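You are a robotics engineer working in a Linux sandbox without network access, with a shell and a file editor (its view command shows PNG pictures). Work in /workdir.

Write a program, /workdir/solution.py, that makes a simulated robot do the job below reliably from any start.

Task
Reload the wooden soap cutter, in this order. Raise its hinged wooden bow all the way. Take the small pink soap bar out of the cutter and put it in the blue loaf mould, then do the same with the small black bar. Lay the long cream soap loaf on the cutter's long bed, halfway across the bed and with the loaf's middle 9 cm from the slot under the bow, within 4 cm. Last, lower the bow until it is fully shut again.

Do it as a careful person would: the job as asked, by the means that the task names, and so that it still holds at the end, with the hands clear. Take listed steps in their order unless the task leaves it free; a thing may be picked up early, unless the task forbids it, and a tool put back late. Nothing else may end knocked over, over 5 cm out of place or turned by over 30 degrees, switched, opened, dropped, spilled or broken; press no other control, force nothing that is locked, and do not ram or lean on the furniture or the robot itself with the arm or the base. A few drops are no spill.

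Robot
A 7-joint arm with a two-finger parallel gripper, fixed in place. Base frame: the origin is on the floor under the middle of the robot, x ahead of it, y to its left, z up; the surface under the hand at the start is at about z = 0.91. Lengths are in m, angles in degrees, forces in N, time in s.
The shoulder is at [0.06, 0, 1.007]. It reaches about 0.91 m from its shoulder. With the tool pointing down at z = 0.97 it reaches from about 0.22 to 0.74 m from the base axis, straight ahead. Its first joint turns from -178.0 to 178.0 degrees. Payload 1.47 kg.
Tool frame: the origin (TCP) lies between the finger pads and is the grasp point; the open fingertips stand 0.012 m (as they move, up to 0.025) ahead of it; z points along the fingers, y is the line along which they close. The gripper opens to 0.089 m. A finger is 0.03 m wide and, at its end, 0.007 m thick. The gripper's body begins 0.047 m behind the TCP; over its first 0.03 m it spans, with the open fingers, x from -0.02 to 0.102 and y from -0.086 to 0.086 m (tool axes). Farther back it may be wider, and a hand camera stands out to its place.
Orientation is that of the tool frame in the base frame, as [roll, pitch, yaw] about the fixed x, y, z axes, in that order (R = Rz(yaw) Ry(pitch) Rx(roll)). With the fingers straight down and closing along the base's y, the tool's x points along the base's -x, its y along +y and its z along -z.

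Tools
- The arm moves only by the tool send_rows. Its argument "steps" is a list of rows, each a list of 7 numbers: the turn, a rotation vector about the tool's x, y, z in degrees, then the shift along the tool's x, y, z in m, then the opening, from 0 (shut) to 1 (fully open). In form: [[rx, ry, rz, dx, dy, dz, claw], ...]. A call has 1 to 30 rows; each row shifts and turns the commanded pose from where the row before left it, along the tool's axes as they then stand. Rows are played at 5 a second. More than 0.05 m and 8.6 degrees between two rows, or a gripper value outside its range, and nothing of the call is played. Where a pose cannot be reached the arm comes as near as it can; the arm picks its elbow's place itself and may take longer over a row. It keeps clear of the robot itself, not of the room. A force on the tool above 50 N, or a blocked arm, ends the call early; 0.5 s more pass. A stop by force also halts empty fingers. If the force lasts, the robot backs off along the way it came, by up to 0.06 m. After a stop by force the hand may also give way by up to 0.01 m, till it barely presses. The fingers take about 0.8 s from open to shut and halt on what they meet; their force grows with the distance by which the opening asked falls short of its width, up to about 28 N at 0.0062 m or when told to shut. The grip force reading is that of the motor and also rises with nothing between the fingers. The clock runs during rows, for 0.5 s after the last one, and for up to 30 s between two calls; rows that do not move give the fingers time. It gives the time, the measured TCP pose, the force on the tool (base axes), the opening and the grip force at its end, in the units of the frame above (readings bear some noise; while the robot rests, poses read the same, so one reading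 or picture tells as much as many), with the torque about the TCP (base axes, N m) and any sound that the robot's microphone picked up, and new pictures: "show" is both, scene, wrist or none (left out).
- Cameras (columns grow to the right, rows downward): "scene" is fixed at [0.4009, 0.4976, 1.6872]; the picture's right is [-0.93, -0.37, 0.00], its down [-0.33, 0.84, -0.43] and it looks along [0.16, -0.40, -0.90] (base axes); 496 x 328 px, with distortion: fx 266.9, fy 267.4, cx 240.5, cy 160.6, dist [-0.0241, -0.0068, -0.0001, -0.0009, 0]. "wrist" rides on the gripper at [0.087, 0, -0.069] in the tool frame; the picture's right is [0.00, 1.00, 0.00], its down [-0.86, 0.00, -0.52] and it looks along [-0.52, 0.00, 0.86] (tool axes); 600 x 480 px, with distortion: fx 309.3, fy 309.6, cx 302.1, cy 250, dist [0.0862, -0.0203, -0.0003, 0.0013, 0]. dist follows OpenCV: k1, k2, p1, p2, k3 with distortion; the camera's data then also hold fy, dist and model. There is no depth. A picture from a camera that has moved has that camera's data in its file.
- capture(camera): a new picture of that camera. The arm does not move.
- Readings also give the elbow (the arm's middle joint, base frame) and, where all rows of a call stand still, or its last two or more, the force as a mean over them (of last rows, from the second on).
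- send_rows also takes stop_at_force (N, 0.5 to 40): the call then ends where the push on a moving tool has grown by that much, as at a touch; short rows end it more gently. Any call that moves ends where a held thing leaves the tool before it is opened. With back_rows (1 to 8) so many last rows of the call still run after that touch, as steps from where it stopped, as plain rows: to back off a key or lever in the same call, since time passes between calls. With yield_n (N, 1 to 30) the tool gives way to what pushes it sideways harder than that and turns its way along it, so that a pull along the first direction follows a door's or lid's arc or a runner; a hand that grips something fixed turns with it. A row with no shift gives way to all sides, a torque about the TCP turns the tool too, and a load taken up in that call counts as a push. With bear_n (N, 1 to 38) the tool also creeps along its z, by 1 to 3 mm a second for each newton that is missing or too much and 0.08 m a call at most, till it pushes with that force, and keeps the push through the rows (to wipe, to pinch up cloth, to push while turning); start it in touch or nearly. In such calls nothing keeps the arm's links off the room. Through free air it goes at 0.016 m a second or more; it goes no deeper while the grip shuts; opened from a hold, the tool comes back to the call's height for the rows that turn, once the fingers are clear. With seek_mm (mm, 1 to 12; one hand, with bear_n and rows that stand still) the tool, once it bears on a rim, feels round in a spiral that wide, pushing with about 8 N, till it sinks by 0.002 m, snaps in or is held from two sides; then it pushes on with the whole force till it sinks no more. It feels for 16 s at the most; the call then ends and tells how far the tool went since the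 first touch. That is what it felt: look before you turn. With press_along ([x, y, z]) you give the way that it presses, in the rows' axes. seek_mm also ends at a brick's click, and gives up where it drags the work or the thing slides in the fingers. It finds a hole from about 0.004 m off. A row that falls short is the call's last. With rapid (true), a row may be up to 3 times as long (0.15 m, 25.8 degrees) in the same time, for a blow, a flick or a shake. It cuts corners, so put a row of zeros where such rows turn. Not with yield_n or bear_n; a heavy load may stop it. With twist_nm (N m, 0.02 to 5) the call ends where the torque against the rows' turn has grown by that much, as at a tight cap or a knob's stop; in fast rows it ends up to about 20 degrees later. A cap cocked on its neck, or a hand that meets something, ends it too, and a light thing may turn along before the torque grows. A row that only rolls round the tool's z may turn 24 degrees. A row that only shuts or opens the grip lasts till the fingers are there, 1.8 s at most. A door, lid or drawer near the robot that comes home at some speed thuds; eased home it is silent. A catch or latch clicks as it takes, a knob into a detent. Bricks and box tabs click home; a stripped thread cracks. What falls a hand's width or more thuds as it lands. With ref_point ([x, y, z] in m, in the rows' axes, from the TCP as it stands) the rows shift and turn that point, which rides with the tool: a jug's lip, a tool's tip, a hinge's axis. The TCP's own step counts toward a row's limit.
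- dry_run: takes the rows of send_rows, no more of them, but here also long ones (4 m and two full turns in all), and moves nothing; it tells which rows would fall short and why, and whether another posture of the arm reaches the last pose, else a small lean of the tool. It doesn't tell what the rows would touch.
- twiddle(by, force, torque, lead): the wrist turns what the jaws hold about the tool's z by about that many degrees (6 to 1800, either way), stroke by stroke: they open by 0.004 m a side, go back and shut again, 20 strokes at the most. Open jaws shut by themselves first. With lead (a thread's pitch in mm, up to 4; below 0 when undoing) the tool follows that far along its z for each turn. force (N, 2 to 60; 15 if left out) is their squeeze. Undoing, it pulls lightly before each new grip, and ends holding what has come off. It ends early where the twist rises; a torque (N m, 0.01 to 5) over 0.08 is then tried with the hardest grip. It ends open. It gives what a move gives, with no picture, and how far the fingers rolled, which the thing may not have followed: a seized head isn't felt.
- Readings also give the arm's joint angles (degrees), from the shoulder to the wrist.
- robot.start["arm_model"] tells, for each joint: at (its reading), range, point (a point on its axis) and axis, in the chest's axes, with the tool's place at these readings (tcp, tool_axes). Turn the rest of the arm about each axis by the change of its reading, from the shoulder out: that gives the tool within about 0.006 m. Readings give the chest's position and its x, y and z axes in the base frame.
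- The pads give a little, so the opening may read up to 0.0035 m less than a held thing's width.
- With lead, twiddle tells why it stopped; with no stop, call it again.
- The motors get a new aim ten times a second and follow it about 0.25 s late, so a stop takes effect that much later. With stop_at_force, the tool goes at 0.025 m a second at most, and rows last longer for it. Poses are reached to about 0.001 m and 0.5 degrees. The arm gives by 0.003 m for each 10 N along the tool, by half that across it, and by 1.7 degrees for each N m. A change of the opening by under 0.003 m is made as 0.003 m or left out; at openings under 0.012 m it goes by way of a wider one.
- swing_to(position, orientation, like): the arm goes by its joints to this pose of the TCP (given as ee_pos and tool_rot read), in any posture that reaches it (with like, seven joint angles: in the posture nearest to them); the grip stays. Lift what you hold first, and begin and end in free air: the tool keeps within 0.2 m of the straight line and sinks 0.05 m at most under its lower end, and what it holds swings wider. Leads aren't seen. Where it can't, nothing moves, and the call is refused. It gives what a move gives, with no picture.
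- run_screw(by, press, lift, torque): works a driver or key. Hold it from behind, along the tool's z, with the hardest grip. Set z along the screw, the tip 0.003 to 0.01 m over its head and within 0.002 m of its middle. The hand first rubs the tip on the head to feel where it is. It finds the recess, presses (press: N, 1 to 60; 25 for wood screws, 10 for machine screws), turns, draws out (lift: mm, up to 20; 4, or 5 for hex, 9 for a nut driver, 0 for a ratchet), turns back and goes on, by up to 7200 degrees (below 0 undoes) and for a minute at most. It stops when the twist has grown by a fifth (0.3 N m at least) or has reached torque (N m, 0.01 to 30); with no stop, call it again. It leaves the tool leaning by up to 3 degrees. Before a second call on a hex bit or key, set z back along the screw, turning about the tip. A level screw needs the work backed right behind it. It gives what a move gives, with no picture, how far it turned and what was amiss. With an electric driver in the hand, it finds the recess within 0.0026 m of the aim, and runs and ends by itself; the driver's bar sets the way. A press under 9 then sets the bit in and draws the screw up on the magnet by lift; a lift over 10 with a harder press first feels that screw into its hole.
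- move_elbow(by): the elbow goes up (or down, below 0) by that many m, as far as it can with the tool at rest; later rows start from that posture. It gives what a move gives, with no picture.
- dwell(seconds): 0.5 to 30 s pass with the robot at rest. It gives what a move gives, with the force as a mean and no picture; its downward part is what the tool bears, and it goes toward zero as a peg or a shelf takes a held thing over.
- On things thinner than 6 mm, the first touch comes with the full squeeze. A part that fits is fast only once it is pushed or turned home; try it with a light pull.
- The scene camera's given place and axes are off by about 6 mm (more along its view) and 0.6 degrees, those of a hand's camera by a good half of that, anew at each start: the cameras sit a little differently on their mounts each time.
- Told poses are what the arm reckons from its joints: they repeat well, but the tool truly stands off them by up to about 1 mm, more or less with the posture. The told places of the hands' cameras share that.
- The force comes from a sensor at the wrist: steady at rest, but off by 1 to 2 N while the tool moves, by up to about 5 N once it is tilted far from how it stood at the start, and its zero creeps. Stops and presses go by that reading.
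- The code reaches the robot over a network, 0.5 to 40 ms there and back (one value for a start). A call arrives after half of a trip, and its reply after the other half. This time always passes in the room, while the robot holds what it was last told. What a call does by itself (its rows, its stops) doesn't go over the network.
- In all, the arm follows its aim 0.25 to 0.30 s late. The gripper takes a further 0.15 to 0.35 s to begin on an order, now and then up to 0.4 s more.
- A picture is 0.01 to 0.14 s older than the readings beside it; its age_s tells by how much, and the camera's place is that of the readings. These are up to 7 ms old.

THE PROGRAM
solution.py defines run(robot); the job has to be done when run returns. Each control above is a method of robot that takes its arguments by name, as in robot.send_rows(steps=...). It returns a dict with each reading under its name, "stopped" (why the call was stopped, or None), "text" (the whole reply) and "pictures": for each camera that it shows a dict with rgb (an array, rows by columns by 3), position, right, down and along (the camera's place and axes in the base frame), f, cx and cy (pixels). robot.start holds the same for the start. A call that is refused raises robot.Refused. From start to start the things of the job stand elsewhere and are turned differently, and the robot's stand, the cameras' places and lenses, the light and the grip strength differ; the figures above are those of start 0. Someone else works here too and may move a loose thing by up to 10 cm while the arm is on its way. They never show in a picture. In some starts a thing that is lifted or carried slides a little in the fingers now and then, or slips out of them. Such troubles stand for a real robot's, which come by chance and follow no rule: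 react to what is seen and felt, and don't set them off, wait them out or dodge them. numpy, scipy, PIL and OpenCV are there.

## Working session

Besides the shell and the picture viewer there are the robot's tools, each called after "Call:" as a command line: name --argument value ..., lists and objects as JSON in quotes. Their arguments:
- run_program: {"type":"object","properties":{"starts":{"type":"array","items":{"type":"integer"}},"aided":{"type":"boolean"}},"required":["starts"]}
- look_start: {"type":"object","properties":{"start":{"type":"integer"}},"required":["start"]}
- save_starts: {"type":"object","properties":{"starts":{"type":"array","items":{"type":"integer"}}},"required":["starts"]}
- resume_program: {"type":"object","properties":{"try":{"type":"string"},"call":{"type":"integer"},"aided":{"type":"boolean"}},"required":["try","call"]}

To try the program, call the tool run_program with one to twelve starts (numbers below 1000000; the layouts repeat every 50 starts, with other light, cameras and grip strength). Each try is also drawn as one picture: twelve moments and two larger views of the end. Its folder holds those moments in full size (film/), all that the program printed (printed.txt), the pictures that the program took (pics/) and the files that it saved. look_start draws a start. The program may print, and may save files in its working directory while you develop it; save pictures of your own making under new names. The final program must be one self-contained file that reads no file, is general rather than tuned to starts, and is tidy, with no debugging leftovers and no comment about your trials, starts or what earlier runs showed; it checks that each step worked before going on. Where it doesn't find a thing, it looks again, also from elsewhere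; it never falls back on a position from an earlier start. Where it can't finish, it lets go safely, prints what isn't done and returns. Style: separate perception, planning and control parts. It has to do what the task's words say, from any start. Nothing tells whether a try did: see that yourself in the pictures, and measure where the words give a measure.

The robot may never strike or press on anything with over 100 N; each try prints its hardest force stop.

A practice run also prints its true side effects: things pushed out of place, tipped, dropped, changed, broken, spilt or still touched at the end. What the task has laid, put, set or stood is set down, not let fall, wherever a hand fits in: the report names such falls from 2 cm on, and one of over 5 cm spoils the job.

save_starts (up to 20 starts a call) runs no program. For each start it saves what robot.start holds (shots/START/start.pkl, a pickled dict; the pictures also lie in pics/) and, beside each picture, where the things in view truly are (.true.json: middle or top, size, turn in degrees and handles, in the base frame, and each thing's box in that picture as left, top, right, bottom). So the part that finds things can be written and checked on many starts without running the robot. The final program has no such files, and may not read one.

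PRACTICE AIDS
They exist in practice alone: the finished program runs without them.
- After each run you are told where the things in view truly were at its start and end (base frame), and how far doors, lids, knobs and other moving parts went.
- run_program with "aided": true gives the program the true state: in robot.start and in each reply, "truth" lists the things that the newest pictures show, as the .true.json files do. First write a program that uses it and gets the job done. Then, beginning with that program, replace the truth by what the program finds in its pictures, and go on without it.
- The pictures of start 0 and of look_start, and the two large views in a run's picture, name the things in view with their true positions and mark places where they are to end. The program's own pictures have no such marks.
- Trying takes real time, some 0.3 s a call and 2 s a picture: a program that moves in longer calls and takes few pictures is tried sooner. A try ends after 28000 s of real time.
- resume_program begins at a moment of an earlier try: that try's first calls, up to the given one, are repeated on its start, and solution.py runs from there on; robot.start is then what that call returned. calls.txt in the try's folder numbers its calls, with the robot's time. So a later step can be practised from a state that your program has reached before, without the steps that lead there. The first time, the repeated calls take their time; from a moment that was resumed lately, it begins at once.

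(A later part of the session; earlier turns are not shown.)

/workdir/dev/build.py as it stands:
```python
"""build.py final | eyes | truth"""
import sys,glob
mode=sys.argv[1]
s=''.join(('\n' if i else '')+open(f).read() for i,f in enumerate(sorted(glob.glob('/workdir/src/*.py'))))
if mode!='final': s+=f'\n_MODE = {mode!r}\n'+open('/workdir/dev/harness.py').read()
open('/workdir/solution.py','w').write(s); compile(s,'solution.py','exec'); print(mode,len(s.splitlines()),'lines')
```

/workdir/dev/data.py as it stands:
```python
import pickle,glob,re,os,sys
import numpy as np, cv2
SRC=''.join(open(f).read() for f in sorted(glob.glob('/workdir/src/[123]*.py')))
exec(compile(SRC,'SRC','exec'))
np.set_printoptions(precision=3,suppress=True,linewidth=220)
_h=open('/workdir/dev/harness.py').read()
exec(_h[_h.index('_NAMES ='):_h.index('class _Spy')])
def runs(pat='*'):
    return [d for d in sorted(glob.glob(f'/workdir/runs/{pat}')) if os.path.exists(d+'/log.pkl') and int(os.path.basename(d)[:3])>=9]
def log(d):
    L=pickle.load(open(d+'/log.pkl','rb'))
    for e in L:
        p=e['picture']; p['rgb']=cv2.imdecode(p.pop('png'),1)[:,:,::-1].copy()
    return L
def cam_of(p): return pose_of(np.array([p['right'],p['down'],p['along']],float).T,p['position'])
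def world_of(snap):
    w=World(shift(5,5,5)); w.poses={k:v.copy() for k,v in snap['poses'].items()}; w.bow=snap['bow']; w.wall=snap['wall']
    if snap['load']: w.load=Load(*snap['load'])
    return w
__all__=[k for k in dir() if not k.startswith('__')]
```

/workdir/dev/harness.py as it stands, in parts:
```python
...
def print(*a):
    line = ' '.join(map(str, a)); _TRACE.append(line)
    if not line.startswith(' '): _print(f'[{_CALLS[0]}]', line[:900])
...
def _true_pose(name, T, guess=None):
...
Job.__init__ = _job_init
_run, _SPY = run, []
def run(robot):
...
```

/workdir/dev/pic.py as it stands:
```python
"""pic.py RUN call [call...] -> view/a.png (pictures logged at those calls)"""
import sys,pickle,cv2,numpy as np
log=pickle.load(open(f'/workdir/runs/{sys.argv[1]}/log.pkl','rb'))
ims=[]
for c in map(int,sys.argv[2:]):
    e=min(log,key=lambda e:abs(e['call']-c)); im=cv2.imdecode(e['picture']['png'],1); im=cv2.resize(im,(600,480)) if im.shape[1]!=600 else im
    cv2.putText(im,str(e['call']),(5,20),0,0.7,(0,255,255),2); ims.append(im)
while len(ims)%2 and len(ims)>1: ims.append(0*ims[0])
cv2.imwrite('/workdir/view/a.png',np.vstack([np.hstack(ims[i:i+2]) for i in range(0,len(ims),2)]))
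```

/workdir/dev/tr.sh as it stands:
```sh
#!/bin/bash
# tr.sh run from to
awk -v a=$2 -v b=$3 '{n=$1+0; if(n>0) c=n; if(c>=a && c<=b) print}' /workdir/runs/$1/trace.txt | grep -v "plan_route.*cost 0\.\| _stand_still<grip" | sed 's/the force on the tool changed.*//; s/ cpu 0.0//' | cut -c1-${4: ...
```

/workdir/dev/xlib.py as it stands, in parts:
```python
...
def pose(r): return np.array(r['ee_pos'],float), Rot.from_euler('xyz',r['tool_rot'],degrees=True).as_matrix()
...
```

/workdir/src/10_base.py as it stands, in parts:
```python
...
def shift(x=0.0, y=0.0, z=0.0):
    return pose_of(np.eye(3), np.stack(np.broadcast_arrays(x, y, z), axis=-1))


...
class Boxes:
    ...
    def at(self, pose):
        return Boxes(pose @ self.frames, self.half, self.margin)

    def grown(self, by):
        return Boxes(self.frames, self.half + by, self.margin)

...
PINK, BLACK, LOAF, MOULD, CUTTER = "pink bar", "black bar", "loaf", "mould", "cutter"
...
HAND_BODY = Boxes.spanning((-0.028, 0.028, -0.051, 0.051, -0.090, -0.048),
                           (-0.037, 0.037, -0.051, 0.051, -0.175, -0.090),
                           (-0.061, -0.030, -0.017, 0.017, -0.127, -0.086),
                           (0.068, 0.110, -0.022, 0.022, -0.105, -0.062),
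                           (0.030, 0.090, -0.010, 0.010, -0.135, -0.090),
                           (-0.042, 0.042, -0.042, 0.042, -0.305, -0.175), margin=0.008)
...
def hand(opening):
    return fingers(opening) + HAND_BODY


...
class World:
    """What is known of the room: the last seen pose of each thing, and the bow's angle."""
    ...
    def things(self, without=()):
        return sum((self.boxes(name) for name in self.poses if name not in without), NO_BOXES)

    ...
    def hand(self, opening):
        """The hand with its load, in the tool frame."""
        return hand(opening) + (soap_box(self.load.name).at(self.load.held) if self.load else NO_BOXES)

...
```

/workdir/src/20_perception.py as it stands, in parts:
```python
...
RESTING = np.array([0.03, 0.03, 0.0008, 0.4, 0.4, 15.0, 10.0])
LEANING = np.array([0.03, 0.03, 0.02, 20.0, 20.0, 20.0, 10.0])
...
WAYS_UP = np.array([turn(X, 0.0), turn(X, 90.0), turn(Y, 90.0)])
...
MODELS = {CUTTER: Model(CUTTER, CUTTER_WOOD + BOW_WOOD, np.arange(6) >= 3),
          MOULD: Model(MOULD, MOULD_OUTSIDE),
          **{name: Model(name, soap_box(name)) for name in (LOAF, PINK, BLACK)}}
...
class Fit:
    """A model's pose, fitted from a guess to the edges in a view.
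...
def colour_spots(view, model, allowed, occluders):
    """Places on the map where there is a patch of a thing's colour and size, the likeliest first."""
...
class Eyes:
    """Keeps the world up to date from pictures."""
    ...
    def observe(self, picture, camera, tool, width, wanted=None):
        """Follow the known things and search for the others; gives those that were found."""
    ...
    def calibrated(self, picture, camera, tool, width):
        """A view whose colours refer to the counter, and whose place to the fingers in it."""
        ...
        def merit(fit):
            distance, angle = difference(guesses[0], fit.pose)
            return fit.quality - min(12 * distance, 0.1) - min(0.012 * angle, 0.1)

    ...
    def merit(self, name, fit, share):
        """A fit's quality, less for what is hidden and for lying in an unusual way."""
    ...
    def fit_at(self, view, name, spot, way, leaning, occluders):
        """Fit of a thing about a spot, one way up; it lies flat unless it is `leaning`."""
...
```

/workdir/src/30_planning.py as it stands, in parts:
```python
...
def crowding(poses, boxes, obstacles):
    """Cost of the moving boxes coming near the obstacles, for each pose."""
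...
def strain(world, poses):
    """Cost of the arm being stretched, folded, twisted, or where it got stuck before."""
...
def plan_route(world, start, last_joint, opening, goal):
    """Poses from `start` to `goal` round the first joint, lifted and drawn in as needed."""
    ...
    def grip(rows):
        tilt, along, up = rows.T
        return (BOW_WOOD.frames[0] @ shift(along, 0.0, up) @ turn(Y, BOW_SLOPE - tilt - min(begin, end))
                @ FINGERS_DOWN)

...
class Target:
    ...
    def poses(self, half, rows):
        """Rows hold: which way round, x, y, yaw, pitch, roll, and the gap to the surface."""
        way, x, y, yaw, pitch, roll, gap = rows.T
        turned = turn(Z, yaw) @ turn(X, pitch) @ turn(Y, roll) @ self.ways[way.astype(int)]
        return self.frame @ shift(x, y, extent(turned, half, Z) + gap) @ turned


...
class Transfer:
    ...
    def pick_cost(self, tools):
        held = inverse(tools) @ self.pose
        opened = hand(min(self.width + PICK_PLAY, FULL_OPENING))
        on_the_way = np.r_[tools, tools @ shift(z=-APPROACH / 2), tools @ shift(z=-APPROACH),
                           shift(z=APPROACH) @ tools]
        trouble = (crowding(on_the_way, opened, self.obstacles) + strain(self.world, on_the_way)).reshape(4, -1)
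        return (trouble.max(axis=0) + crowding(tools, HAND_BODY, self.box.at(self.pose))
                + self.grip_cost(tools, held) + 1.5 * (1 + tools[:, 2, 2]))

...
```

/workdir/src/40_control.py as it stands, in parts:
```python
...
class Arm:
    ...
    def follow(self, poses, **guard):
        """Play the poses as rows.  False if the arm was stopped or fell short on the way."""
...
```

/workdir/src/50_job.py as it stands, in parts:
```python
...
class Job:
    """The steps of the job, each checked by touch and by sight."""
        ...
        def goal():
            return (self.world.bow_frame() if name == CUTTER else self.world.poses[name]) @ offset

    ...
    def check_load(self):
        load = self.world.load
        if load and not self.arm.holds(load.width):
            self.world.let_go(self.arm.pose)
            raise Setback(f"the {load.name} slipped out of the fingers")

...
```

```bash
cd /workdir && python3 - <<'E'
p='src/30_planning.py'; s=open(p).read()
a="""        trouble = (crowding(on_the_way, opened, self.obstacles) + strain(self.world, on_the_way)).reshape(4, -1)
        return (trouble.max(axis=0) + crowding(tools, HAND_BODY, self.box.at(self.pose))
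"""
b="""        trouble = crowding(on_the_way, opened, self.obstacles) + strain(self.world, on_the_way)
        return (trouble.reshape(4, -1).max(axis=0) + crowding(tools, HAND_BODY, self.box.at(self.pose))
"""
assert a in s; open(p,'w').write(s.replace(a,b))
p='dev/harness.py'; s=open(p).read()
s=s.replace("_run, _SPY = run, []","""if _MODE == 'drop':
    _travel, _DROPPED = Job.travel, set()
    def _dropping(self, goal):
        load = self.world.load
        if load and load.name not in _DROPPED:
            _DROPPED.add(load.name)
            rng = np.random.default_rng(int(abs(goal[0, 3]) * 1e7))
            route, cost = plan_route(self.world, self.arm.pose, self.arm.last_joint, self.arm.width, goal)
            k = max(1, int(rng.uniform(0.1, 1.0) * len(route)))
            self.arm.follow(route[:k]); self.arm.grip(load.width + 0.012); self.arm.grip(0.0)
            print(f'  DROP {load.name} at {k}/{len(route)}')
            self.check_load()
        _travel(self, goal)
    Job.travel = _dropping
_run, _SPY = run, []""")
open(p,'w').write(s)
E
python3 dev/build.py drop
```

```text
drop 1724 lines
```

Call:
run_program --starts '[100,103,105,110,113,121,126,133]' --aided true

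```text
start 100: the program ran to its end; ended at 441 s after 197 calls; force stops 0; side effects: none; picture: runs/020_start100/film.png
truly, at the start (base frame, m): cutter bow middle [0.499, -0.015, 1.029], turned to -0.0 degrees (shut 0.0, open 68.0); pink clay soap bar middle [0.484, 0.042, 0.985], turned 180.0 degrees; silicone loaf mould middle [0.579, 0.395, 0.945], turned -27.0 degrees; charcoal soap bar middle [0.484, 0.122, 0.985], turned 180.0 degrees; oat soap loaf middle [0.364, 0.355, 0.939], turned -118.0 degrees; soap cutter bed top [0.484, 0.042, 0.956], turned -90.0 degrees; wing nut middle [0.503, -0.1, 0.964], turned to 0.0 degrees (shut 0.0, open 360.0); wooden soap cutter middle [0.495, 0.058, 0.968], turned -90.0 degrees
truly, at the end (base frame, m): cutter bow middle [0.499, -0.015, 1.029], turned to -0.0 degrees (shut 0.0, open 68.0); pink clay soap bar middle [0.611, 0.371, 0.944], turned 63.0 degrees; silicone loaf mould middle [0.581, 0.394, 0.945], turned -27.0 degrees; charcoal soap bar middle [0.551, 0.419, 0.944], turned 70.0 degrees; oat soap loaf middle [0.495, 0.079, 0.985], turned -90.0 degrees; soap cutter bed top [0.484, 0.042, 0.956], turned -90.0 degrees; wooden soap cutter middle [0.495, 0.058, 0.968], turned -90.0 degrees; wing nut middle [0.503, -0.1, 0.964], turned to -0.0 degrees (shut 0.0, open 360.0); lid middle [0.75, 0.18, 1.177], turned -90.0 degrees; distilled water bottle cap middle [0.75, 0.04, 1.075], turned -90.0 degrees; sunflower oil bottle middle [0.75, 0.18, 1.046], turned -90.0 degrees; distilled water bottle middle [0.75, 0.04, 0.995], turned -90.0 degrees; caustic soda tub cap middle [0.74, -0.1, 0.99], turned -90.0 degrees; lid middle [0.75, 0.32, 1.191], turned -90.0 degrees; caustic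 soda tub middle [0.74, -0.1, 0.952], turned -90.0 degrees
truly, parts that move: cutter bow turns from 0 (shut) to 68 (open) degrees: -0 at the start, -0 to 68 on the way, -0 at the end; wing nut turns from 0 (shut) to 360 (open) degrees: 0 at the start, 0 to 0 on the way, -0 at the end; tap lever turns from 0 (shut) to 40 (open) degrees: -0 at the start, -0 to -0 on the way, -0 at the end; tap spout turns from 0 (shut) to 60 (open) degrees: 0 at the start, 0 to 0 on the way, 0 at the end; dial turns from 0 (shut) to 355 (open) degrees: 0 at the start, 0 to 0 on the way, 0 at the end
[61] Trying again: the pink bar slipped out of the fingers.
[99] Trying again: the black bar slipped out of the fingers.
[108] Trying again: the black bar is not where it was.
[148] Trying again: the place for the loaf is not where it was.
[197] The cutter is reloaded.

start 103: the program ran to its end; ended at 522 s after 249 calls; force stops 0; side effects: none; picture: runs/020_start103/film.png
truly, at the start (base frame, m): cutter bow middle [0.499, 0.056, 1.029], turned to -0.0 degrees (shut 0.0, open 68.0); pink clay soap bar middle [0.484, 0.113, 0.985], turned 180.0 degrees; silicone loaf mould middle [0.602, 0.455, 0.947], turned 73.0 degrees; charcoal soap bar middle [0.484, 0.193, 0.985], turned 180.0 degrees; oat soap loaf middle [0.325, 0.451, 0.941], turned 78.0 degrees; soap cutter bed top [0.484, 0.113, 0.956], turned -90.0 degrees; wing nut middle [0.503, -0.029, 0.964], turned to 0.0 degrees (shut 0.0, open 360.0); wooden soap cutter middle [0.495, 0.129, 0.968], turned -90.0 degrees
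truly, at the end (base frame, m): cutter bow middle [0.5, 0.056, 1.029], turned to -0.0 degrees (shut 0.0, open 68.0); pink clay soap bar middle [0.612, 0.488, 0.946], turned 165.0 degrees; silicone loaf mould middle [0.602, 0.454, 0.947], turned 73.0 degrees; charcoal soap bar middle [0.589, 0.419, 0.945], turned 165.0 degrees; oat soap loaf middle [0.495, 0.151, 0.982], turned 90.0 degrees; soap cutter bed top [0.485, 0.113, 0.956], turned -90.0 degrees; wooden soap cutter middle [0.495, 0.129, 0.968], turned -90.0 degrees; wing nut middle [0.504, -0.029, 0.964], turned to 0.0 degrees (shut 0.0, open 360.0); lid middle [0.75, 0.23, 1.177], turned -90.0 degrees; distilled water bottle cap middle [0.75, 0.09, 1.075], turned -90.0 degrees; sunflower oil bottle middle [0.75, 0.23, 1.046], turned -90.0 degrees; distilled water bottle middle [0.75, 0.09, 0.995], turned -90.0 degrees; lid middle [0.75, 0.37, 1.191], turned -90.0 degrees; caustic soda tub cap middle [0.74, -0.05, 0.99], turned -90.0 degrees; olive oil bottle middle [0.75, 0.37, 1.054], turned -90.0 degrees; caustic soda tub middle [0.74, -0.05, 0.952], turned -90.0 degrees
truly, parts that move: cutter bow turns from 0 (shut) to 68 (open) degrees: -0 at the start, -0 to 68 on the way, -0 at the end; wing nut turns from 0 (shut) to 360 (open) degrees: 0 at the start, 0 to 0 on the way, 0 at the end; tap lever turns from 0 (shut) to 40 (open) degrees: -0 at the start, -0 to -0 on the way, -0 at the end; tap spout turns from 0 (shut) to 60 (open) degrees: 0 at the start, 0 to 0 on the way, 0 at the end; dial turns from 0 (shut) to 355 (open) degrees: 0 at the start, 0 to 0 on the way, 0 at the end
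[60] Trying again: the pink bar slipped out of the fingers.
[97] Trying again: the black bar slipped out of the fingers.
[127] Trying again: the loaf is not where it was.
[141] Trying again: the loaf slipped out of the fingers.
[159] Trying again: the loaf slipped out of the fingers.
[174] Trying again: the loaf slipped out of the fingers.
[187] Trying again: the loaf slipped out of the fingers.
[249] The cutter is reloaded.

start 105: the program ran to its end; ended at 384 s after 172 calls; force stops 0; side effects: oat soap loaf was let fall 3 cm into its place; picture: runs/020_start105/film.png
truly, at the start (base frame, m): cutter bow middle [0.335, 0.441, 1.029], turned to -0.0 degrees (shut 0.0, open 68.0); pink clay soap bar middle [0.285, 0.47, 0.985], turned -135.0 degrees; silicone loaf mould middle [0.115, 0.794, 0.945], turned -51.0 degrees; charcoal soap bar middle [0.228, 0.527, 0.985], turned -135.0 degrees; oat soap loaf middle [0.026, 0.688, 0.939], turned 109.0 degrees; soap cutter bed top [0.285, 0.47, 0.956], turned -45.0 degrees; wing nut middle [0.399, 0.383, 0.964], turned to 0.0 degrees (shut 0.0, open 360.0); wooden soap cutter middle [0.281, 0.489, 0.968], turned -45.0 degrees
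truly, at the end (base frame, m): cutter bow middle [0.335, 0.441, 1.029], turned to -0.0 degrees (shut 0.0, open 68.0); pink clay soap bar middle [0.107, 0.806, 0.944], turned -145.0 degrees; silicone loaf mould middle [0.115, 0.794, 0.945], turned -51.0 degrees; charcoal soap bar middle [0.133, 0.756, 0.944], turned 39.0 degrees; oat soap loaf middle [0.259, 0.506, 0.985], turned -44.0 degrees; wooden soap cutter middle [0.28, 0.489, 0.968], turned -45.0 degrees; wing nut middle [0.398, 0.383, 0.964], turned to 0.0 degrees (shut 0.0, open 360.0); distilled water bottle cap middle [0.467, 0.665, 1.075], turned -45.0 degrees; lid middle [0.368, 0.764, 1.177], turned -45.0 degrees; distilled water bottle middle [0.467, 0.665, 0.995], turned -45.0 degrees; sunflower oil bottle middle [0.368, 0.764, 1.046], turned -45.0 degrees; caustic soda tub cap middle [0.559, 0.559, 0.99], turned -45.0 degrees; lid middle [0.269, 0.863, 1.191], turned -45.0 degrees; caustic soda tub middle [0.559, 0.559, 0.952], turned -45.0 degrees
truly, parts that move: cutter bow turns from 0 (shut) to 68 (open) degrees: -0 at the start, -0 to 68 on the way, -0 at the end; wing nut turns from 0 (shut) to 360 (open) degrees: 0 at the start, 0 to 0 on the way, 0 at the end; dial turns from 0 (shut) to 355 (open) degrees: 0 at the start, 0 to 0 on the way, 0 at the end; microwave door turns from 0 (shut) to 100 (open) degrees: 0 at the start, 0 to 0 on the way, 0 at the end
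[58] Trying again: the pink bar slipped out of the fingers.
[78] Trying again: the black bar slipped out of the fingers.
[128] Trying again: the loaf slipped out of the fingers.
[172] The cutter is reloaded.

start 110: the program ran to its end; ended at 390 s after 181 calls; force stops 0; side effects: none; picture: runs/020_start110/film.png
truly, at the start (base frame, m): cutter bow middle [0.357, 0.343, 1.029], turned to -0.0 degrees (shut 0.0, open 68.0); pink clay soap bar middle [0.306, 0.373, 0.985], turned -135.0 degrees; silicone loaf mould middle [-0.01, 0.563, 0.945], turned -12.0 degrees; charcoal soap bar middle [0.25, 0.429, 0.985], turned -135.0 degrees; oat soap loaf middle [0.073, 0.356, 0.939], turned 137.0 degrees; soap cutter bed top [0.306, 0.373, 0.956], turned -45.0 degrees; wooden soap cutter middle [0.302, 0.392, 0.968], turned -45.0 degrees
truly, at the end (base frame, m): cutter bow middle [0.356, 0.343, 1.029], turned to -0.0 degrees (shut 0.0, open 68.0); pink clay soap bar middle [0.008, 0.563, 0.944], turned -105.0 degrees; silicone loaf mould middle [-0.01, 0.563, 0.945], turned -12.0 degrees; charcoal soap bar middle [0.008, 0.56, 1.002], turned -109.0 degrees; oat soap loaf middle [0.288, 0.405, 0.985], turned 135.0 degrees; wing nut middle [0.42, 0.285, 0.964], turned to 0.0 degrees (shut 0.0, open 360.0); wooden soap cutter middle [0.302, 0.392, 0.968], turned -45.0 degrees
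truly, parts that move: cutter bow turns from 0 (shut) to 68 (open) degrees: -0 at the start, -0 to 68 on the way, -0 at the end; wing nut turns from 0 (shut) to 360 (open) degrees: 0 at the start, 0 to 0 on the way, 0 at the end; dial turns from 0 (shut) to 355 (open) degrees: 0 at the start, 0 to 0 on the way, 0 at the end; microwave door turns from 0 (shut) to 100 (open) degrees: 0 at the start, 0 to 0 on the way, 0 at the end
[60] Trying again: the pink bar slipped out of the fingers.
[79] Trying again: the black bar slipped out of the fingers.
[99] Trying again: the loaf slipped out of the fingers.
[180] Stopped, as the pink bar is nowhere to be seen. Not done: the last check.

start 113: the program ran to its end; ended at 240 s after 96 calls; force stops 0; side effects: none; picture: runs/020_start113/film.png
truly, at the start (base frame, m): cutter bow middle [0.599, -0.022, 1.029], turned to -0.0 degrees (shut 0.0, open 68.0); pink clay soap bar middle [0.584, 0.035, 0.985], turned 180.0 degrees; silicone loaf mould middle [0.737, 0.352, 0.945], turned -89.0 degrees; charcoal soap bar middle [0.584, 0.115, 0.985], turned 180.0 degrees; oat soap loaf middle [0.377, 0.434, 0.941], turned -114.0 degrees; soap cutter bed top [0.584, 0.035, 0.956], turned -90.0 degrees
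truly, at the end (base frame, m): cutter bow middle [0.726, -0.021, 1.058], turned to 68.0 degrees (shut 0.0, open 68.0); pink clay soap bar middle [0.703, 0.22, 0.933], turned 0.0 degrees; silicone loaf mould middle [0.737, 0.352, 0.945], turned -89.0 degrees; charcoal soap bar middle [0.584, 0.115, 0.985], turned -180.0 degrees; oat soap loaf middle [0.377, 0.434, 0.941], turned -114.0 degrees; soap cutter bed top [0.585, 0.035, 0.956], turned -90.0 degrees; wooden soap cutter middle [0.595, 0.051, 0.968], turned -90.0 degrees
truly, parts that move: cutter bow turns from 0 (shut) to 68 (open) degrees: -0 at the start, -0 to 68 on the way, 68 at the end; wing nut turns from 0 (shut) to 360 (open) degrees: 0 at the start, 0 to 0 on the way, 0 at the end; tap lever turns from 0 (shut) to 40 (open) degrees: -0 at the start, -0 to -0 on the way, -0 at the end; dial turns from 0 (shut) to 355 (open) degrees: 0 at the start, 0 to 0 on the way, 0 at the end; tap spout turns from 0 (shut) to 60 (open) degrees: 0 at the start, 0 to 0 on the way, 0 at the end
[57] Trying again: the pink bar slipped out of the fingers.
[63] Trying again: the pink bar cannot be gripped where it is.
[69] Trying again: the pink bar cannot be gripped where it is.
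[75] Trying again: the pink bar cannot be gripped where it is.
[81] Trying again: the pink bar cannot be gripped where it is.
[87] Trying again: the pink bar cannot be gripped where it is.
[93] Trying again: the pink bar cannot be gripped where it is.
[95] Stopped, as the pink bar cannot be gripped where it is. Not done: move the pink bar to the mould; move the black bar to the mould; move the loaf to the cutter; shut the bow.

start 121: the program ran to its end; ended at 411 s after 184 calls; force stops 0; side effects: none; picture: runs/020_start121/film.png
truly, at the start (base frame, m): cutter bow middle [0.593, -0.01, 1.029], turned to -0.0 degrees (shut 0.0, open 68.0); pink clay soap bar middle [0.578, 0.047, 0.985], turned 180.0 degrees; silicone loaf mould middle [0.49, 0.45, 0.945], turned 45.0 degrees; charcoal soap bar middle [0.578, 0.127, 0.985], turned 180.0 degrees; oat soap loaf middle [0.37, 0.103, 0.939], turned 119.0 degrees; soap cutter bed top [0.578, 0.047, 0.956], turned -90.0 degrees; wooden soap cutter middle [0.589, 0.063, 0.968], turned -90.0 degrees; lid middle [0.75, 0.23, 1.177], turned -90.0 degrees; distilled water bottle cap middle [0.75, 0.09, 1.075], turned -90.0 degrees; lid middle [0.75, 0.37, 1.191], turned -90.0 degrees
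truly, at the end (base frame, m): cutter bow middle [0.595, -0.01, 1.029], turned to -0.0 degrees (shut 0.0, open 68.0); pink clay soap bar middle [0.521, 0.473, 0.944], turned -42.0 degrees; silicone loaf mould middle [0.49, 0.45, 0.945], turned 45.0 degrees; charcoal soap bar middle [0.47, 0.421, 0.944], turned -42.0 degrees; oat soap loaf middle [0.589, 0.086, 0.985], turned -90.0 degrees; distilled water bottle cap middle [0.75, 0.09, 1.075], turned -90.0 degrees; lid middle [0.75, 0.23, 1.177], turned -90.0 degrees; wooden soap cutter middle [0.59, 0.063, 0.968], turned -90.0 degrees; wing nut middle [0.599, -0.096, 0.964], turned to 0.0 degrees (shut 0.0, open 360.0); distilled water bottle middle [0.75, 0.09, 0.995], turned -90.0 degrees; caustic soda tub cap middle [0.74, -0.05, 0.99], turned -90.0 degrees; sunflower oil bottle middle [0.75, 0.23, 1.046], turned -90.0 degrees; caustic soda tub middle [0.74, -0.05, 0.952], turned -90.0 degrees; lid middle [0.75, 0.37, 1.191], turned -90.0 degrees; olive oil bottle middle [0.75, 0.37, 1.054], turned -90.0 degrees
truly, parts that move: cutter bow turns from 0 (shut) to 68 (open) degrees: -0 at the start, -0 to 68 on the way, -0 at the end; wing nut turns from 0 (shut) to 360 (open) degrees: 0 at the start, 0 to 0 on the way, 0 at the end; dial turns from 0 (shut) to 355 (open) degrees: 0 at the start, 0 to 0 on the way, 0 at the end
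[57] Trying again: the pink bar slipped out of the fingers.
[94] Trying again: the black bar slipped out of the fingers.
[134] Trying again: the place for the loaf is not where it was.
[184] The cutter is reloaded.

start 126: the program ran to its end; ended at 600 s after 282 calls; force stops 0; side effects: none; picture: runs/020_start126/film.png
truly, at the start (base frame, m): cutter bow middle [0.45, 0.326, 1.029], turned to -0.0 degrees (shut 0.0, open 68.0); pink clay soap bar middle [0.4, 0.356, 0.985], turned -135.0 degrees; silicone loaf mould middle [0.155, 0.672, 0.945], turned -121.0 degrees; charcoal soap bar middle [0.343, 0.412, 0.985], turned -135.0 degrees; oat soap loaf middle [0.01, 0.479, 0.939], turned -47.0 degrees; soap cutter bed top [0.4, 0.356, 0.956], turned -45.0 degrees
truly, at the end (base frame, m): cutter bow middle [0.453, 0.33, 1.029], turned to -0.0 degrees (shut 0.0, open 68.0); silicone loaf mould middle [0.155, 0.672, 0.945], turned -121.0 degrees; charcoal soap bar middle [0.146, 0.612, 1.009], turned 152.0 degrees; oat soap loaf middle [0.381, 0.394, 0.985], turned 135.0 degrees; wooden soap cutter middle [0.398, 0.378, 0.968], turned -44.0 degrees; wing nut middle [0.517, 0.273, 0.964], turned to 0.0 degrees (shut 0.0, open 360.0); distilled water bottle cap middle [0.537, 0.594, 1.075], turned -45.0 degrees; lid middle [0.438, 0.693, 1.177], turned -45.0 degrees; caustic soda tub cap middle [0.639, 0.497, 0.99], turned -45.0 degrees; distilled water bottle middle [0.537, 0.594, 0.995], turned -45.0 degrees; sunflower oil bottle middle [0.438, 0.693, 1.046], turned -45.0 degrees; caustic soda tub middle [0.639, 0.497, 0.952], turned -45.0 degrees
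truly, parts that move: cutter bow turns from 0 (shut) to 68 (open) degrees: -0 at the start, -0 to 68 on the way, -0 at the end; wing nut turns from 0 (shut) to 360 (open) degrees: 0 at the start, 0 to 0 on the way, 0 at the end; dial turns from 0 (shut) to 355 (open) degrees: 0 at the start, 0 to 0 on the way, 0 at the end; tap lever turns from 0 (shut) to 40 (open) degrees: -0 at the start, -0 to -0 on the way, -0 at the end; tap spout turns from 0 (shut) to 60 (open) degrees: 0 at the start, 0 to 0 on the way, 0 at the end
[71] Trying again: the pink bar slipped out of the fingers.
[108] Trying again: the black bar slipped out of the fingers.
[132] Trying again: the place for the loaf is not where it was.
[282] The cutter is reloaded.

start 133: the program ran to its end; ended at 538 s after 242 calls; force stops 0; side effects: none; picture: runs/020_start133/film.png
truly, at the start (base frame, m): cutter bow middle [0.355, 0.492, 1.029], turned to -0.0 degrees (shut 0.0, open 68.0); pink clay soap bar middle [0.305, 0.521, 0.985], turned -135.0 degrees; silicone loaf mould middle [0.194, 0.849, 0.945], turned 44.0 degrees; charcoal soap bar middle [0.248, 0.578, 0.985], turned -135.0 degrees; oat soap loaf middle [0.049, 0.675, 0.939], turned -154.0 degrees; soap cutter bed top [0.305, 0.521, 0.956], turned -45.0 degrees; wooden soap cutter middle [0.3, 0.54, 0.968], turned -45.0 degrees; wing nut middle [0.419, 0.434, 0.964], turned to 0.0 degrees (shut 0.0, open 360.0)
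truly, at the end (base frame, m): cutter bow middle [0.355, 0.492, 1.029], turned to -0.0 degrees (shut 0.0, open 68.0); pink clay soap bar middle [0.211, 0.868, 0.944], turned 154.0 degrees; silicone loaf mould middle [0.194, 0.849, 0.945], turned 44.0 degrees; charcoal soap bar middle [0.164, 0.818, 0.941], turned -36.0 degrees; oat soap loaf middle [0.285, 0.555, 0.985], turned 135.0 degrees; wooden soap cutter middle [0.301, 0.54, 0.968], turned -45.0 degrees; wing nut middle [0.419, 0.434, 0.964], turned to 0.0 degrees (shut 0.0, open 360.0); lid middle [0.438, 0.764, 1.177], turned -45.0 degrees; distilled water bottle cap middle [0.54, 0.668, 1.075], turned -45.0 degrees; sunflower oil bottle middle [0.438, 0.764, 1.046], turned -45.0 degrees; lid middle [0.339, 0.863, 1.191], turned -45.0 degrees; distilled water bottle middle [0.54, 0.668, 0.995], turned -45.0 degrees; caustic soda tub cap middle [0.629, 0.559, 0.99], turned -45.0 degrees; olive oil bottle middle [0.339, 0.863, 1.054], turned -45.0 degrees
truly, parts that move: cutter bow turns from 0 (shut) to 68 (open) degrees: -0 at the start, -0 to 68 on the way, -0 at the end; wing nut turns from 0 (shut) to 360 (open) degrees: 0 at the start, 0 to 0 on the way, 0 at the end; tap lever turns from 0 (shut) to 40 (open) degrees: -0 at the start, -0 to -0 on the way, -0 at the end; tap spout turns from 0 (shut) to 60 (open) degrees: 0 at the start, 0 to 0 on the way, 0 at the end; dial turns from 0 (shut) to 355 (open) degrees: 0 at the start, 0 to 0 on the way, 0 at the end
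[57] Trying again: the pink bar slipped out of the fingers.
[121] Trying again: the black bar slipped out of the fingers.
[180] Trying again: the loaf slipped out of the fingers.
[242] The cutter is reloaded.
```

```bash
cd /workdir && f() { dev/tr.sh $1 $2 $3 260 | grep -v "^  [0-9]* t" | cut -c1-230; }; f 020_start110 58 85; echo; f 020_start126 100 215 | grep -v "plan_stroke\|approach want cutter"; python3 dev/pic.py 020_start110 82 && cp view/a.png view/b.png
```

```text
  DROP pink bar at 13/16
Trying again: the pink bar slipped out of the fingers.
    64 see wrist in inspect want mould: loaf[-0 -1 0 0d] mould[0 -0 -1 -0d] pink bar[0 -2 0 0d] bow 67.8/68.0 cpu 1.2
    66 see wrist in inspect want mould: loaf[-0 -1 0 0d] mould[-0 -1 -1 -0d] pink bar[-0 -2 -0 0d] bow 67.8/68.0 cpu 1.0
    68 see wrist in inspect want black bar: black bar[-0 -1 -2 -0d] cutter[0 -1 -1 -0d] loaf[-0 -1 0 0d] bow 67.8/68.0 cpu 1.3
    plan_pick: axis 0 cost 4.2 tilt 0 cpu 4.1
    71 see wrist in approach want black bar: black bar[1 -1 -2 -1d] cutter[0 -1 -1 -0d] loaf[-0 -1 0 0d] bow 67.8/68.0 cpu 1.4
    76 see wrist in pick_up want None: loaf[-0 -1 0 0d] held err [ 2. -2. -2.] bow 67.8/68.0 cpu 0.3
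    plan_set_down: row [ 0.      0.0001  0.0401 -1.7509 -1.2785 -0.0101  0.0055] cost 2.8 tilt 0 z 0.9964 open 0.0290 parked False cpu 0.4
  DROP black bar at 10/13
Trying again: the black bar slipped out of the fingers.
    83 see wrist in inspect want mould: black bar[-3 -5 -58 0d] mould[1 -1 -1 0d] bow 67.8/68.0 cpu 0.9
    85 see wrist in inspect want cutter: cutter[0 -2 -1 0d] loaf[-0 -1 0 0d] bow 68.0/68.0 cpu 1.1

    100 see wrist in approach want black bar: black bar[0 1 -2 1d] bow 68.0/68.0 cpu 1.4
    105 see wrist in pick_up want None: loaf[-1 1 -0 -0d] held err [-1. -1. -1.] bow 68.0/68.0 cpu 0.4
    plan_set_down: row [ 0.      0.0008 -0.0374 -0.2227 -0.1103 -0.0144  0.    ] cost 2.7 tilt 6 z 0.9663 open 0.0560 parked False cpu 0.5
  DROP black bar at 15/17
Trying again: the black bar slipped out of the fingers.
    112 see wrist in inspect want mould: mould[0 1 -0 0d] pink bar[0 0 -0 0d] bow 68.0/68.0 cpu 0.5
    114 see wrist in inspect want black bar: black bar[-1 12 -65 -1d] pink bar[0 0 -0 0d] bow 68.0/68.0 cpu 1.6
    116 see wrist in inspect want cutter: cutter[1 1 -1 0d] loaf[-1 1 -0 -0d] bow 67.9/68.0 cpu 1.2
    119 see wrist in inspect want loaf: loaf[-0 1 0 -0d] bow 67.9/68.0 cpu 0.6
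    plan_pick: axis 0 cost 0.2 tilt 0 cpu 1.1
    122 see wrist in approach want loaf: loaf[-0 1 -1 -0d] bow 67.9/68.0 cpu 0.5
    127 see wrist in pick_up want None: held err [-0. -0. -1.] bow 67.9/68.0 cpu 0.3
    plan_set_down: row [ 0.  0. -0.  0.  0.  0.  0.] cost 0.3 tilt 0 z 0.9914 open 0.0560 parked False cpu 0.3
  DROP loaf at 12/15
    132 see wrist in set_down want cutter: cutter[-1 2 -1 0d] held err [ 0.  0. -1.] bow 67.9/68.0 cpu 0.9
    plan_set_down: row [ 0.  0. -0.  0.  0.  0.  0.] cost 0.1 tilt 0 z 1.0324 open 0.0670 parked False cpu 0.2
Trying again: the place for the loaf is not where it was.
    plan_set_down: row [ 0.  0. -0.  0.  0.  0.  0.] cost 0.0 tilt 0 z 1.0324 open 0.0670 parked False cpu 0.3
    135 see wrist in set_down want cutter: cutter[-0 -0 -1 0d] held err [-0.  0. -1.] bow 67.9/68.0 cpu 1.0
    plan_set_down: row [ 0.  0. -0.  0.  0.  0.  0.] cost 0.0 tilt 0 z 1.0329 open 0.0670 parked False cpu 0.2
    141 see wrist in inspect want cutter: cutter[-0 1 -1 0d] loaf[1 -0 -0 -0d] bow 68.0/68.0 cpu 1.3
    143 see wrist in inspect want cutter: cutter[-0 1 -1 0d] loaf[1 -0 -0 -0d] bow 68.0/68.0 cpu 1.0
      TRUTH moved oat soap loaf [0.381, 0.393, 0.985] -44.0 -> {'name': 'oat soap loaf', 'centre': [0.345, 0.429, 0.985], 'size': [0.158, 0.052, 0.058], 'yaw': -44.0, 'tilt': 0, 'foot_top_z': [0.956, 1.014]}
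    174 see wrist in inspect want cutter: cutter[1 1 -1 0d] loaf[1 1 0 -0d] bow 0.2/-0.0 cpu 1.5
    176 see wrist in inspect want mould: mould[0 1 -0 0d] pink bar[0 0 -0 0d] bow 0.2/-0.0 cpu 0.5
    178 see wrist in inspect want mould: mould[-0 1 -0 0d] pink bar[0 0 -0 0d] bow 0.2/-0.0 cpu 0.5
    180 see wrist in inspect want black bar: black bar[-0 7 -65 -1d] mould[-0 1 -0 0d] pink bar[0 0 -0 0d] bow 0.2/-0.0 cpu 1.2
    182 see wrist in inspect want cutter: cutter[1 1 -1 0d] loaf[1 1 1 -0d] bow 0.3/-0.0 cpu 1.0
    184 see wrist in inspect want loaf: cutter[0 1 -1 0d] loaf[0 0 1 -0d] bow 0.3/-0.0 cpu 0.9
    186 see wrist in inspect want cutter: cutter[0 2 -1 0d] loaf[0 1 1 -0d] bow 0.3/-0.0 cpu 1.1
```

```bash
cd /workdir && python3 dev/pic.py 020_start110 83 && cp view/a.png view/b.png && python3 dev/pic.py 020_start126 112 114 180 && cp view/a.png view/c.png && python3 dev/pic.py 020_start113 63 && python3 - <<'E'
import cv2,numpy as np
a,b,c=(cv2.imread(f'/workdir/view/{k}.png') for k in 'abc')
print(a.shape,b.shape,c.shape)
c[480:960,600:1200]=b[:480,:600]
out=np.zeros((960,1800,3),np.uint8); out[:,:1200]=c; out[:480,1200:]=a[:480,:600]
cv2.imwrite('/workdir/view/a.png',cv2.resize(out,None,fx=0.75,fy=0.75,interpolation=cv2.INTER_AREA))
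E
dev/tr.sh 020_start113 55 66 260 | grep -v "^  [0-9]* t" | cut -c1-260; dev/tr.sh 020_start126 215 300 260 | grep -v "^  [0-9]* t" | grep -v "plan_stroke\|approach want cutter" | cut -c1-200
```

```text
(480, 600, 3) (480, 600, 3) (960, 1200, 3)
  DROP pink bar at 8/15
Trying again: the pink bar slipped out of the fingers.
    61 see wrist in inspect want mould: mould[0 0 -0 -0d] bow 67.9/68.0 cpu 0.4
    63 see wrist in inspect want pink bar: mould[0 0 -0 -0d] pink bar[-0 1 1 0d] bow 67.9/68.0 cpu 1.1
    plan_pick: axis 1 cost 51.2 tilt 11 cpu 8.0
Trying again: the pink bar cannot be gripped where it is.
    218 see wrist in inspect want cutter: cutter[1 1 -1 0d] loaf[1 1 1 -0d] bow 68.0/68.0 cpu 1.2
    220 see wrist in inspect want cutter: cutter[1 1 -1 0d] loaf[1 1 1 -0d] bow 68.0/68.0 cpu 1.2
    222 see wrist in inspect want loaf: cutter[0 1 -1 0d] loaf[-0 0 1 -0d] bow 68.0/68.0 cpu 0.7
    plan_pick: axis 0 cost 0.2 tilt 0 cpu 0.8
    225 see wrist in approach want loaf: loaf[0 -0 0 -0d] bow 68.0/68.0 cpu 0.9
    230 see wrist in pick_up want None: held err [ 0. -0. -1.] bow 68.0/68.0 cpu 0.3
    plan_set_down: row [ 4.  0. -0.  0.  0.  0.  0.] cost 3.0 tilt 0 z 1.0092 open 0.0670 parked False cpu 0.3
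    233 see wrist in set_down want cutter: cutter[0 -0 -1 -0d] held err [ 0.  1. -1.] bow 68.0/68.0 cpu 0.9
    plan_set_down: row [ 4.  0. -0.  0.  0.  0.  0.] cost 0.0 tilt 0 z 1.0093 open 0.0670 parked False cpu 0.2
    239 see wrist in inspect want cutter: cutter[-0 1 -1 0d] loaf[1 -0 0 0d] bow 68.0/68.0 cpu 1.2
    241 see wrist in inspect want cutter: cutter[-0 1 -1 0d] loaf[1 -1 1 0d] bow 68.0/68.0 cpu 0.9
    273 see wrist in inspect want cutter: cutter[1 1 -1 0d] loaf[0 1 0 1d] bow 0.3/-0.0 cpu 1.0
    276 see wrist in inspect want mould: mould[0 1 -1 0d] pink bar[0 0 -0 0d] bow 0.3/-0.0 cpu 0.5
    278 see wrist in inspect want mould: mould[0 1 -1 0d] pink bar[1 0 -0 0d] bow 0.3/-0.0 cpu 0.4
    280 see wrist in inspect want black bar: black bar[1 11 -66 -1d] pink bar[1 0 -0 0d] bow 0.3/-0.0 cpu 1.8
    282 see wrist in inspect want cutter: cutter[1 1 -1 0d] loaf[0 0 0 1d] bow 0.3/-0.0 cpu 0.9
The cutter is reloaded.
```

View /workdir/view/a.png

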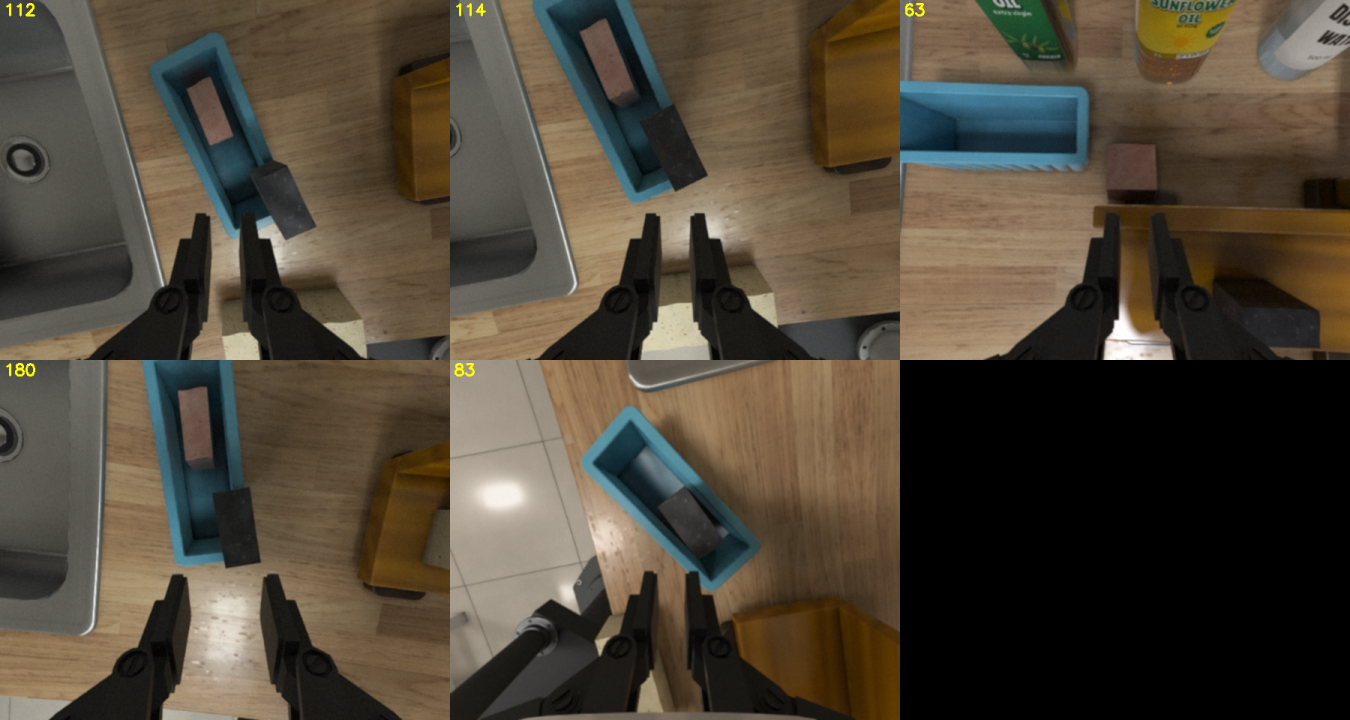

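```bash
cd /workdir/dev && cat replay.py | head -30; cat > rim.py <<'E'
from data import *
import data
def setup(run,call):
    L=log(runs(run)[0]); e=[k for k in L if k['call']==call][0]
    w=World(shift(5,5,5)); E=Eyes(w)
    for k in L[:6]: E.observe(k['picture'],k['camera'],k['tool'],k['width'],k['wanted'])
    v=E.calibrated(e['picture'],e['camera'],e['tool'],e['width']); w=E.world=world_of(e['before'])
    for n in (MOULD,CUTTER): w.poses[n]=e['after']['poses'][n]
    return E,w,v,e
if __name__=='__main__':
  for run,call in (('020_start126',112),('020_start126',114),('020_start126',180),('020_start110',83)):
    E,w,v,e=setup(run,call); name=BLACK
    occ=w.hand(e['width']).grown(0.002).at(e['tool'])+w.things(without=(name,))
    q=_true_pose(name,e['all_truth']); sh=lambda f:f'q {f.quality:.2f} share {f.share:.2f} doubt {1000*f.doubt:.1f} merit {E.merit(name,f,f.share):.2f} err {1000*(f.pose-q)[:3,3]} up {np.abs(f.pose[2,:3]).argmax()}'
    print(run,call); print('  track',sh(Fit(v,MODELS[name],w.poses[name],0,occ,RESTING))); print('  true ',sh(Fit(v,MODELS[name],q,0,occ,LEANING)))
    spots=colour_spots(v,MODELS[name],E.counter,occ)[:3]; print('  spots',spots[:,:2]-q[:2,3])
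    for lean in (False,True):
        for way in WAYS_UP:
            print('  ',lean,sh(E.fit_at(v,name,spots[np.linalg.norm(spots-q[:3,3],axis=1).argmin()],way,lean,occ)))
E
python3 rim.py
```

```text
from data import *
import time
def err(name,p,q):
    yaw=wrap(turn_vector(laid_flat(p)@inverse(laid_flat(q)))[2],360 if name==CUTTER else 180)
    way='' if np.abs(p[2,:3]).argmax()==np.abs(q[2,:3]).argmax() else 'WAY'
    return 1000*np.linalg.norm(p[:3,3]-q[:3,3]),(0 if way else yaw),way
for d in [r for pat in sys.argv[1:] for r in runs(pat)]:
    L=log(d); w=World(shift(5,5,5)); E=Eyes(w); prev=None; tt=0
    for e in L:
        b=e['before']
        if prev:
            a=prev['after']
            if b['bow']!=a['bow']: w.bow=b['bow']
            if a['load'] and not b['load']:
                w.load=None; w.poses[a['load'][0]]=b['poses'][a['load'][0]]
            if b['load'] and not a['load']:
                w.poses.pop(b['load'][0],None); w.load=Load(*b['load'])
        t0=time.process_time(); f=E.observe(e['picture'],e['camera'],e['tool'],e['width'],e['wanted']); t=time.process_time()-t0; tt+=t; prev=e
        out=''
        for n in MODELS:
            T=e['all_truth']
            if w.load and w.load.name==n:
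                er=(inverse(e['tool'])[:3,:3]@((e['tool']@w.load.held)[:3,3]-T[_NAMES[n]]['centre']))*1000
                rot=turn_vector(w.load.held@inverse(b['load'][2]))[1]
                if np.linalg.norm(er)>2.5 or abs(rot)>3: out+=f" held {n} {er.round()} rot {rot:.0f} tilt {T[_NAMES[n]]['tilt']}"
            elif n in f:
                dd,yw,way=err(n,w.poses[n],e['after']['poses'][n]); lim=2.5 if n==e['wanted'] else 7 if e['call']>2 else 25
                if dd>lim or abs(yw)>lim*1.2 or way: out+=f" {'*'*(n==e['wanted'])}{n}({dd:.0f},{yw:.0f}){way}"
                if n==CUTTER and abs(w.bow-e['after']['bow'])>(1.5 if n==e['wanted'] else 4): out+=f" bow {w.bow:.1f}/{e['after']['bow']}"
            elif n==e['wanted']: out+=f' MISSED {n}'
020_start126 112
  track q 0.84 share 0.28 doubt 2.0 merit 0.63 err [ -3.969  -7.491 -65.   ] up 2
  true  q 0.96 share 0.96 doubt 2.8 merit 0.86 err [-0.32  -0.012 -3.913] up 2
  spots [[ 0.004 -0.007]
 [-0.241  0.148]
 [-0.011  0.263]]
   False q 0.73 share 0.63 doubt 1.6 merit 0.62 err [ -5.483 -35.311 -70.   ] up 2
   False q 0.74 share 0.60 doubt 1.6 merit 0.57 err [ -4.51  -35.827 -72.998] up 1
   False q 0.67 share 0.65 doubt 1.6 merit 0.52 err [-18.476 -43.425 -86.496] up 0
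   True q 0.96 share 0.96 doubt 2.8 merit 0.87 err [-0.341 -0.205 -4.598] up 2
   True q 0.93 share 0.88 doubt 3.7 merit 0.76 err [ -1.367  -5.282 -17.028] up 1
   True q 0.86 share 1.00 doubt 4.8 merit 0.75 err [ 2.443 -2.777 -0.27 ] up 1
020_start126 114
  track q 0.81 share 0.62 doubt 1.3 merit 0.70 err [ -1.095  11.884 -65.213] up 2
  true  q 0.96 share 1.00 doubt 7.6 merit 0.88 err [-0.286  1.549 -2.889] up 2
  spots [[-0.201  0.093]
 [-0.001  0.003]
 [ 0.089 -0.157]]
   False q 0.81 share 0.62 doubt 1.3 merit 0.70 err [ -1.091  11.865 -65.   ] up 2
   False q 0.91 share 0.50 doubt 1.3 merit 0.71 err [ -2.612  10.289 -68.   ] up 1
   False q 0.53 share 0.88 doubt 1.3 merit 0.39 err [  8.862   8.589 -81.502] up 0
   True q 0.95 share 1.00 doubt 8.2 merit 0.87 err [-0.821 -1.28  -2.609] up 2
   True q 0.94 share 0.98 doubt 2.9 merit 0.81 err [ -1.375   3.99  -16.224] up 1
   True q 0.83 share 0.91 doubt 4.1 merit 0.69 err [ -4.454  -0.736 -30.299] up 1
020_start126 180
  track q 0.90 share 0.47 doubt 1.3 merit 0.74 err [ -0.334   6.559 -65.419] up 2
  true  q 0.96 share 1.00 doubt 7.0 merit 0.88 err [ 0.303  0.993 -3.382] up 2
  spots [[-0.186  0.083]
 [-0.001 -0.007]
 [-0.111  0.183]]
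   False q 0.90 share 0.47 doubt 1.3 merit 0.74 err [ -0.338   6.51  -65.   ] up 2
   False q 0.91 share 0.48 doubt 1.3 merit 0.70 err [ -1.699   4.488 -68.   ] up 1
   False q 0.45 share 0.73 doubt 2.5 merit 0.26 err [  4.177   0.591 -81.501] up 0
   True q 0.96 share 1.00 doubt 7.4 merit 0.88 err [-1.176 -0.655 -4.085] up 2
   True q 0.94 share 0.96 doubt 2.8 merit 0.80 err [ -0.813   0.437 -18.162] up 1
   True q 0.84 share 0.92 doubt 4.4 merit 0.71 err [ -3.731  -4.991 -26.998] up 1
020_start110 83
  track q 0.47 share 1.00 doubt 2.1 merit 0.47 err [ -1.683  -0.027 -57.994] up 2
  true  q 0.77 share 1.00 doubt 5.0 merit 0.69 err [-3.461 -1.418  3.292] up 2
  spots [[ 0.007  0.   ]
 [-0.033 -0.17 ]]
   False q 0.67 share 1.00 doubt 1.5 merit 0.67 err [ -3.142  -4.514 -58.001] up 2
   False q 0.79 share 0.60 doubt 1.4 merit 0.62 err [ 12.031 -10.177 -60.999] up 1
   False q 0.60 share 0.46 doubt 1.9 merit 0.39 err [ 18.337 -13.13  -74.498] up 0
   True q 0.91 share 1.00 doubt 2.9 merit 0.83 err [-1.155 -2.308  1.111] up 2
   True q 0.85 share 0.96 doubt 4.4 merit 0.72 err [  6.885   1.018 -15.493] up 1
   True q 0.66 share 0.80 doubt 4.3 merit 0.48 err [ 10.225   8.02  -16.867] up 1
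```

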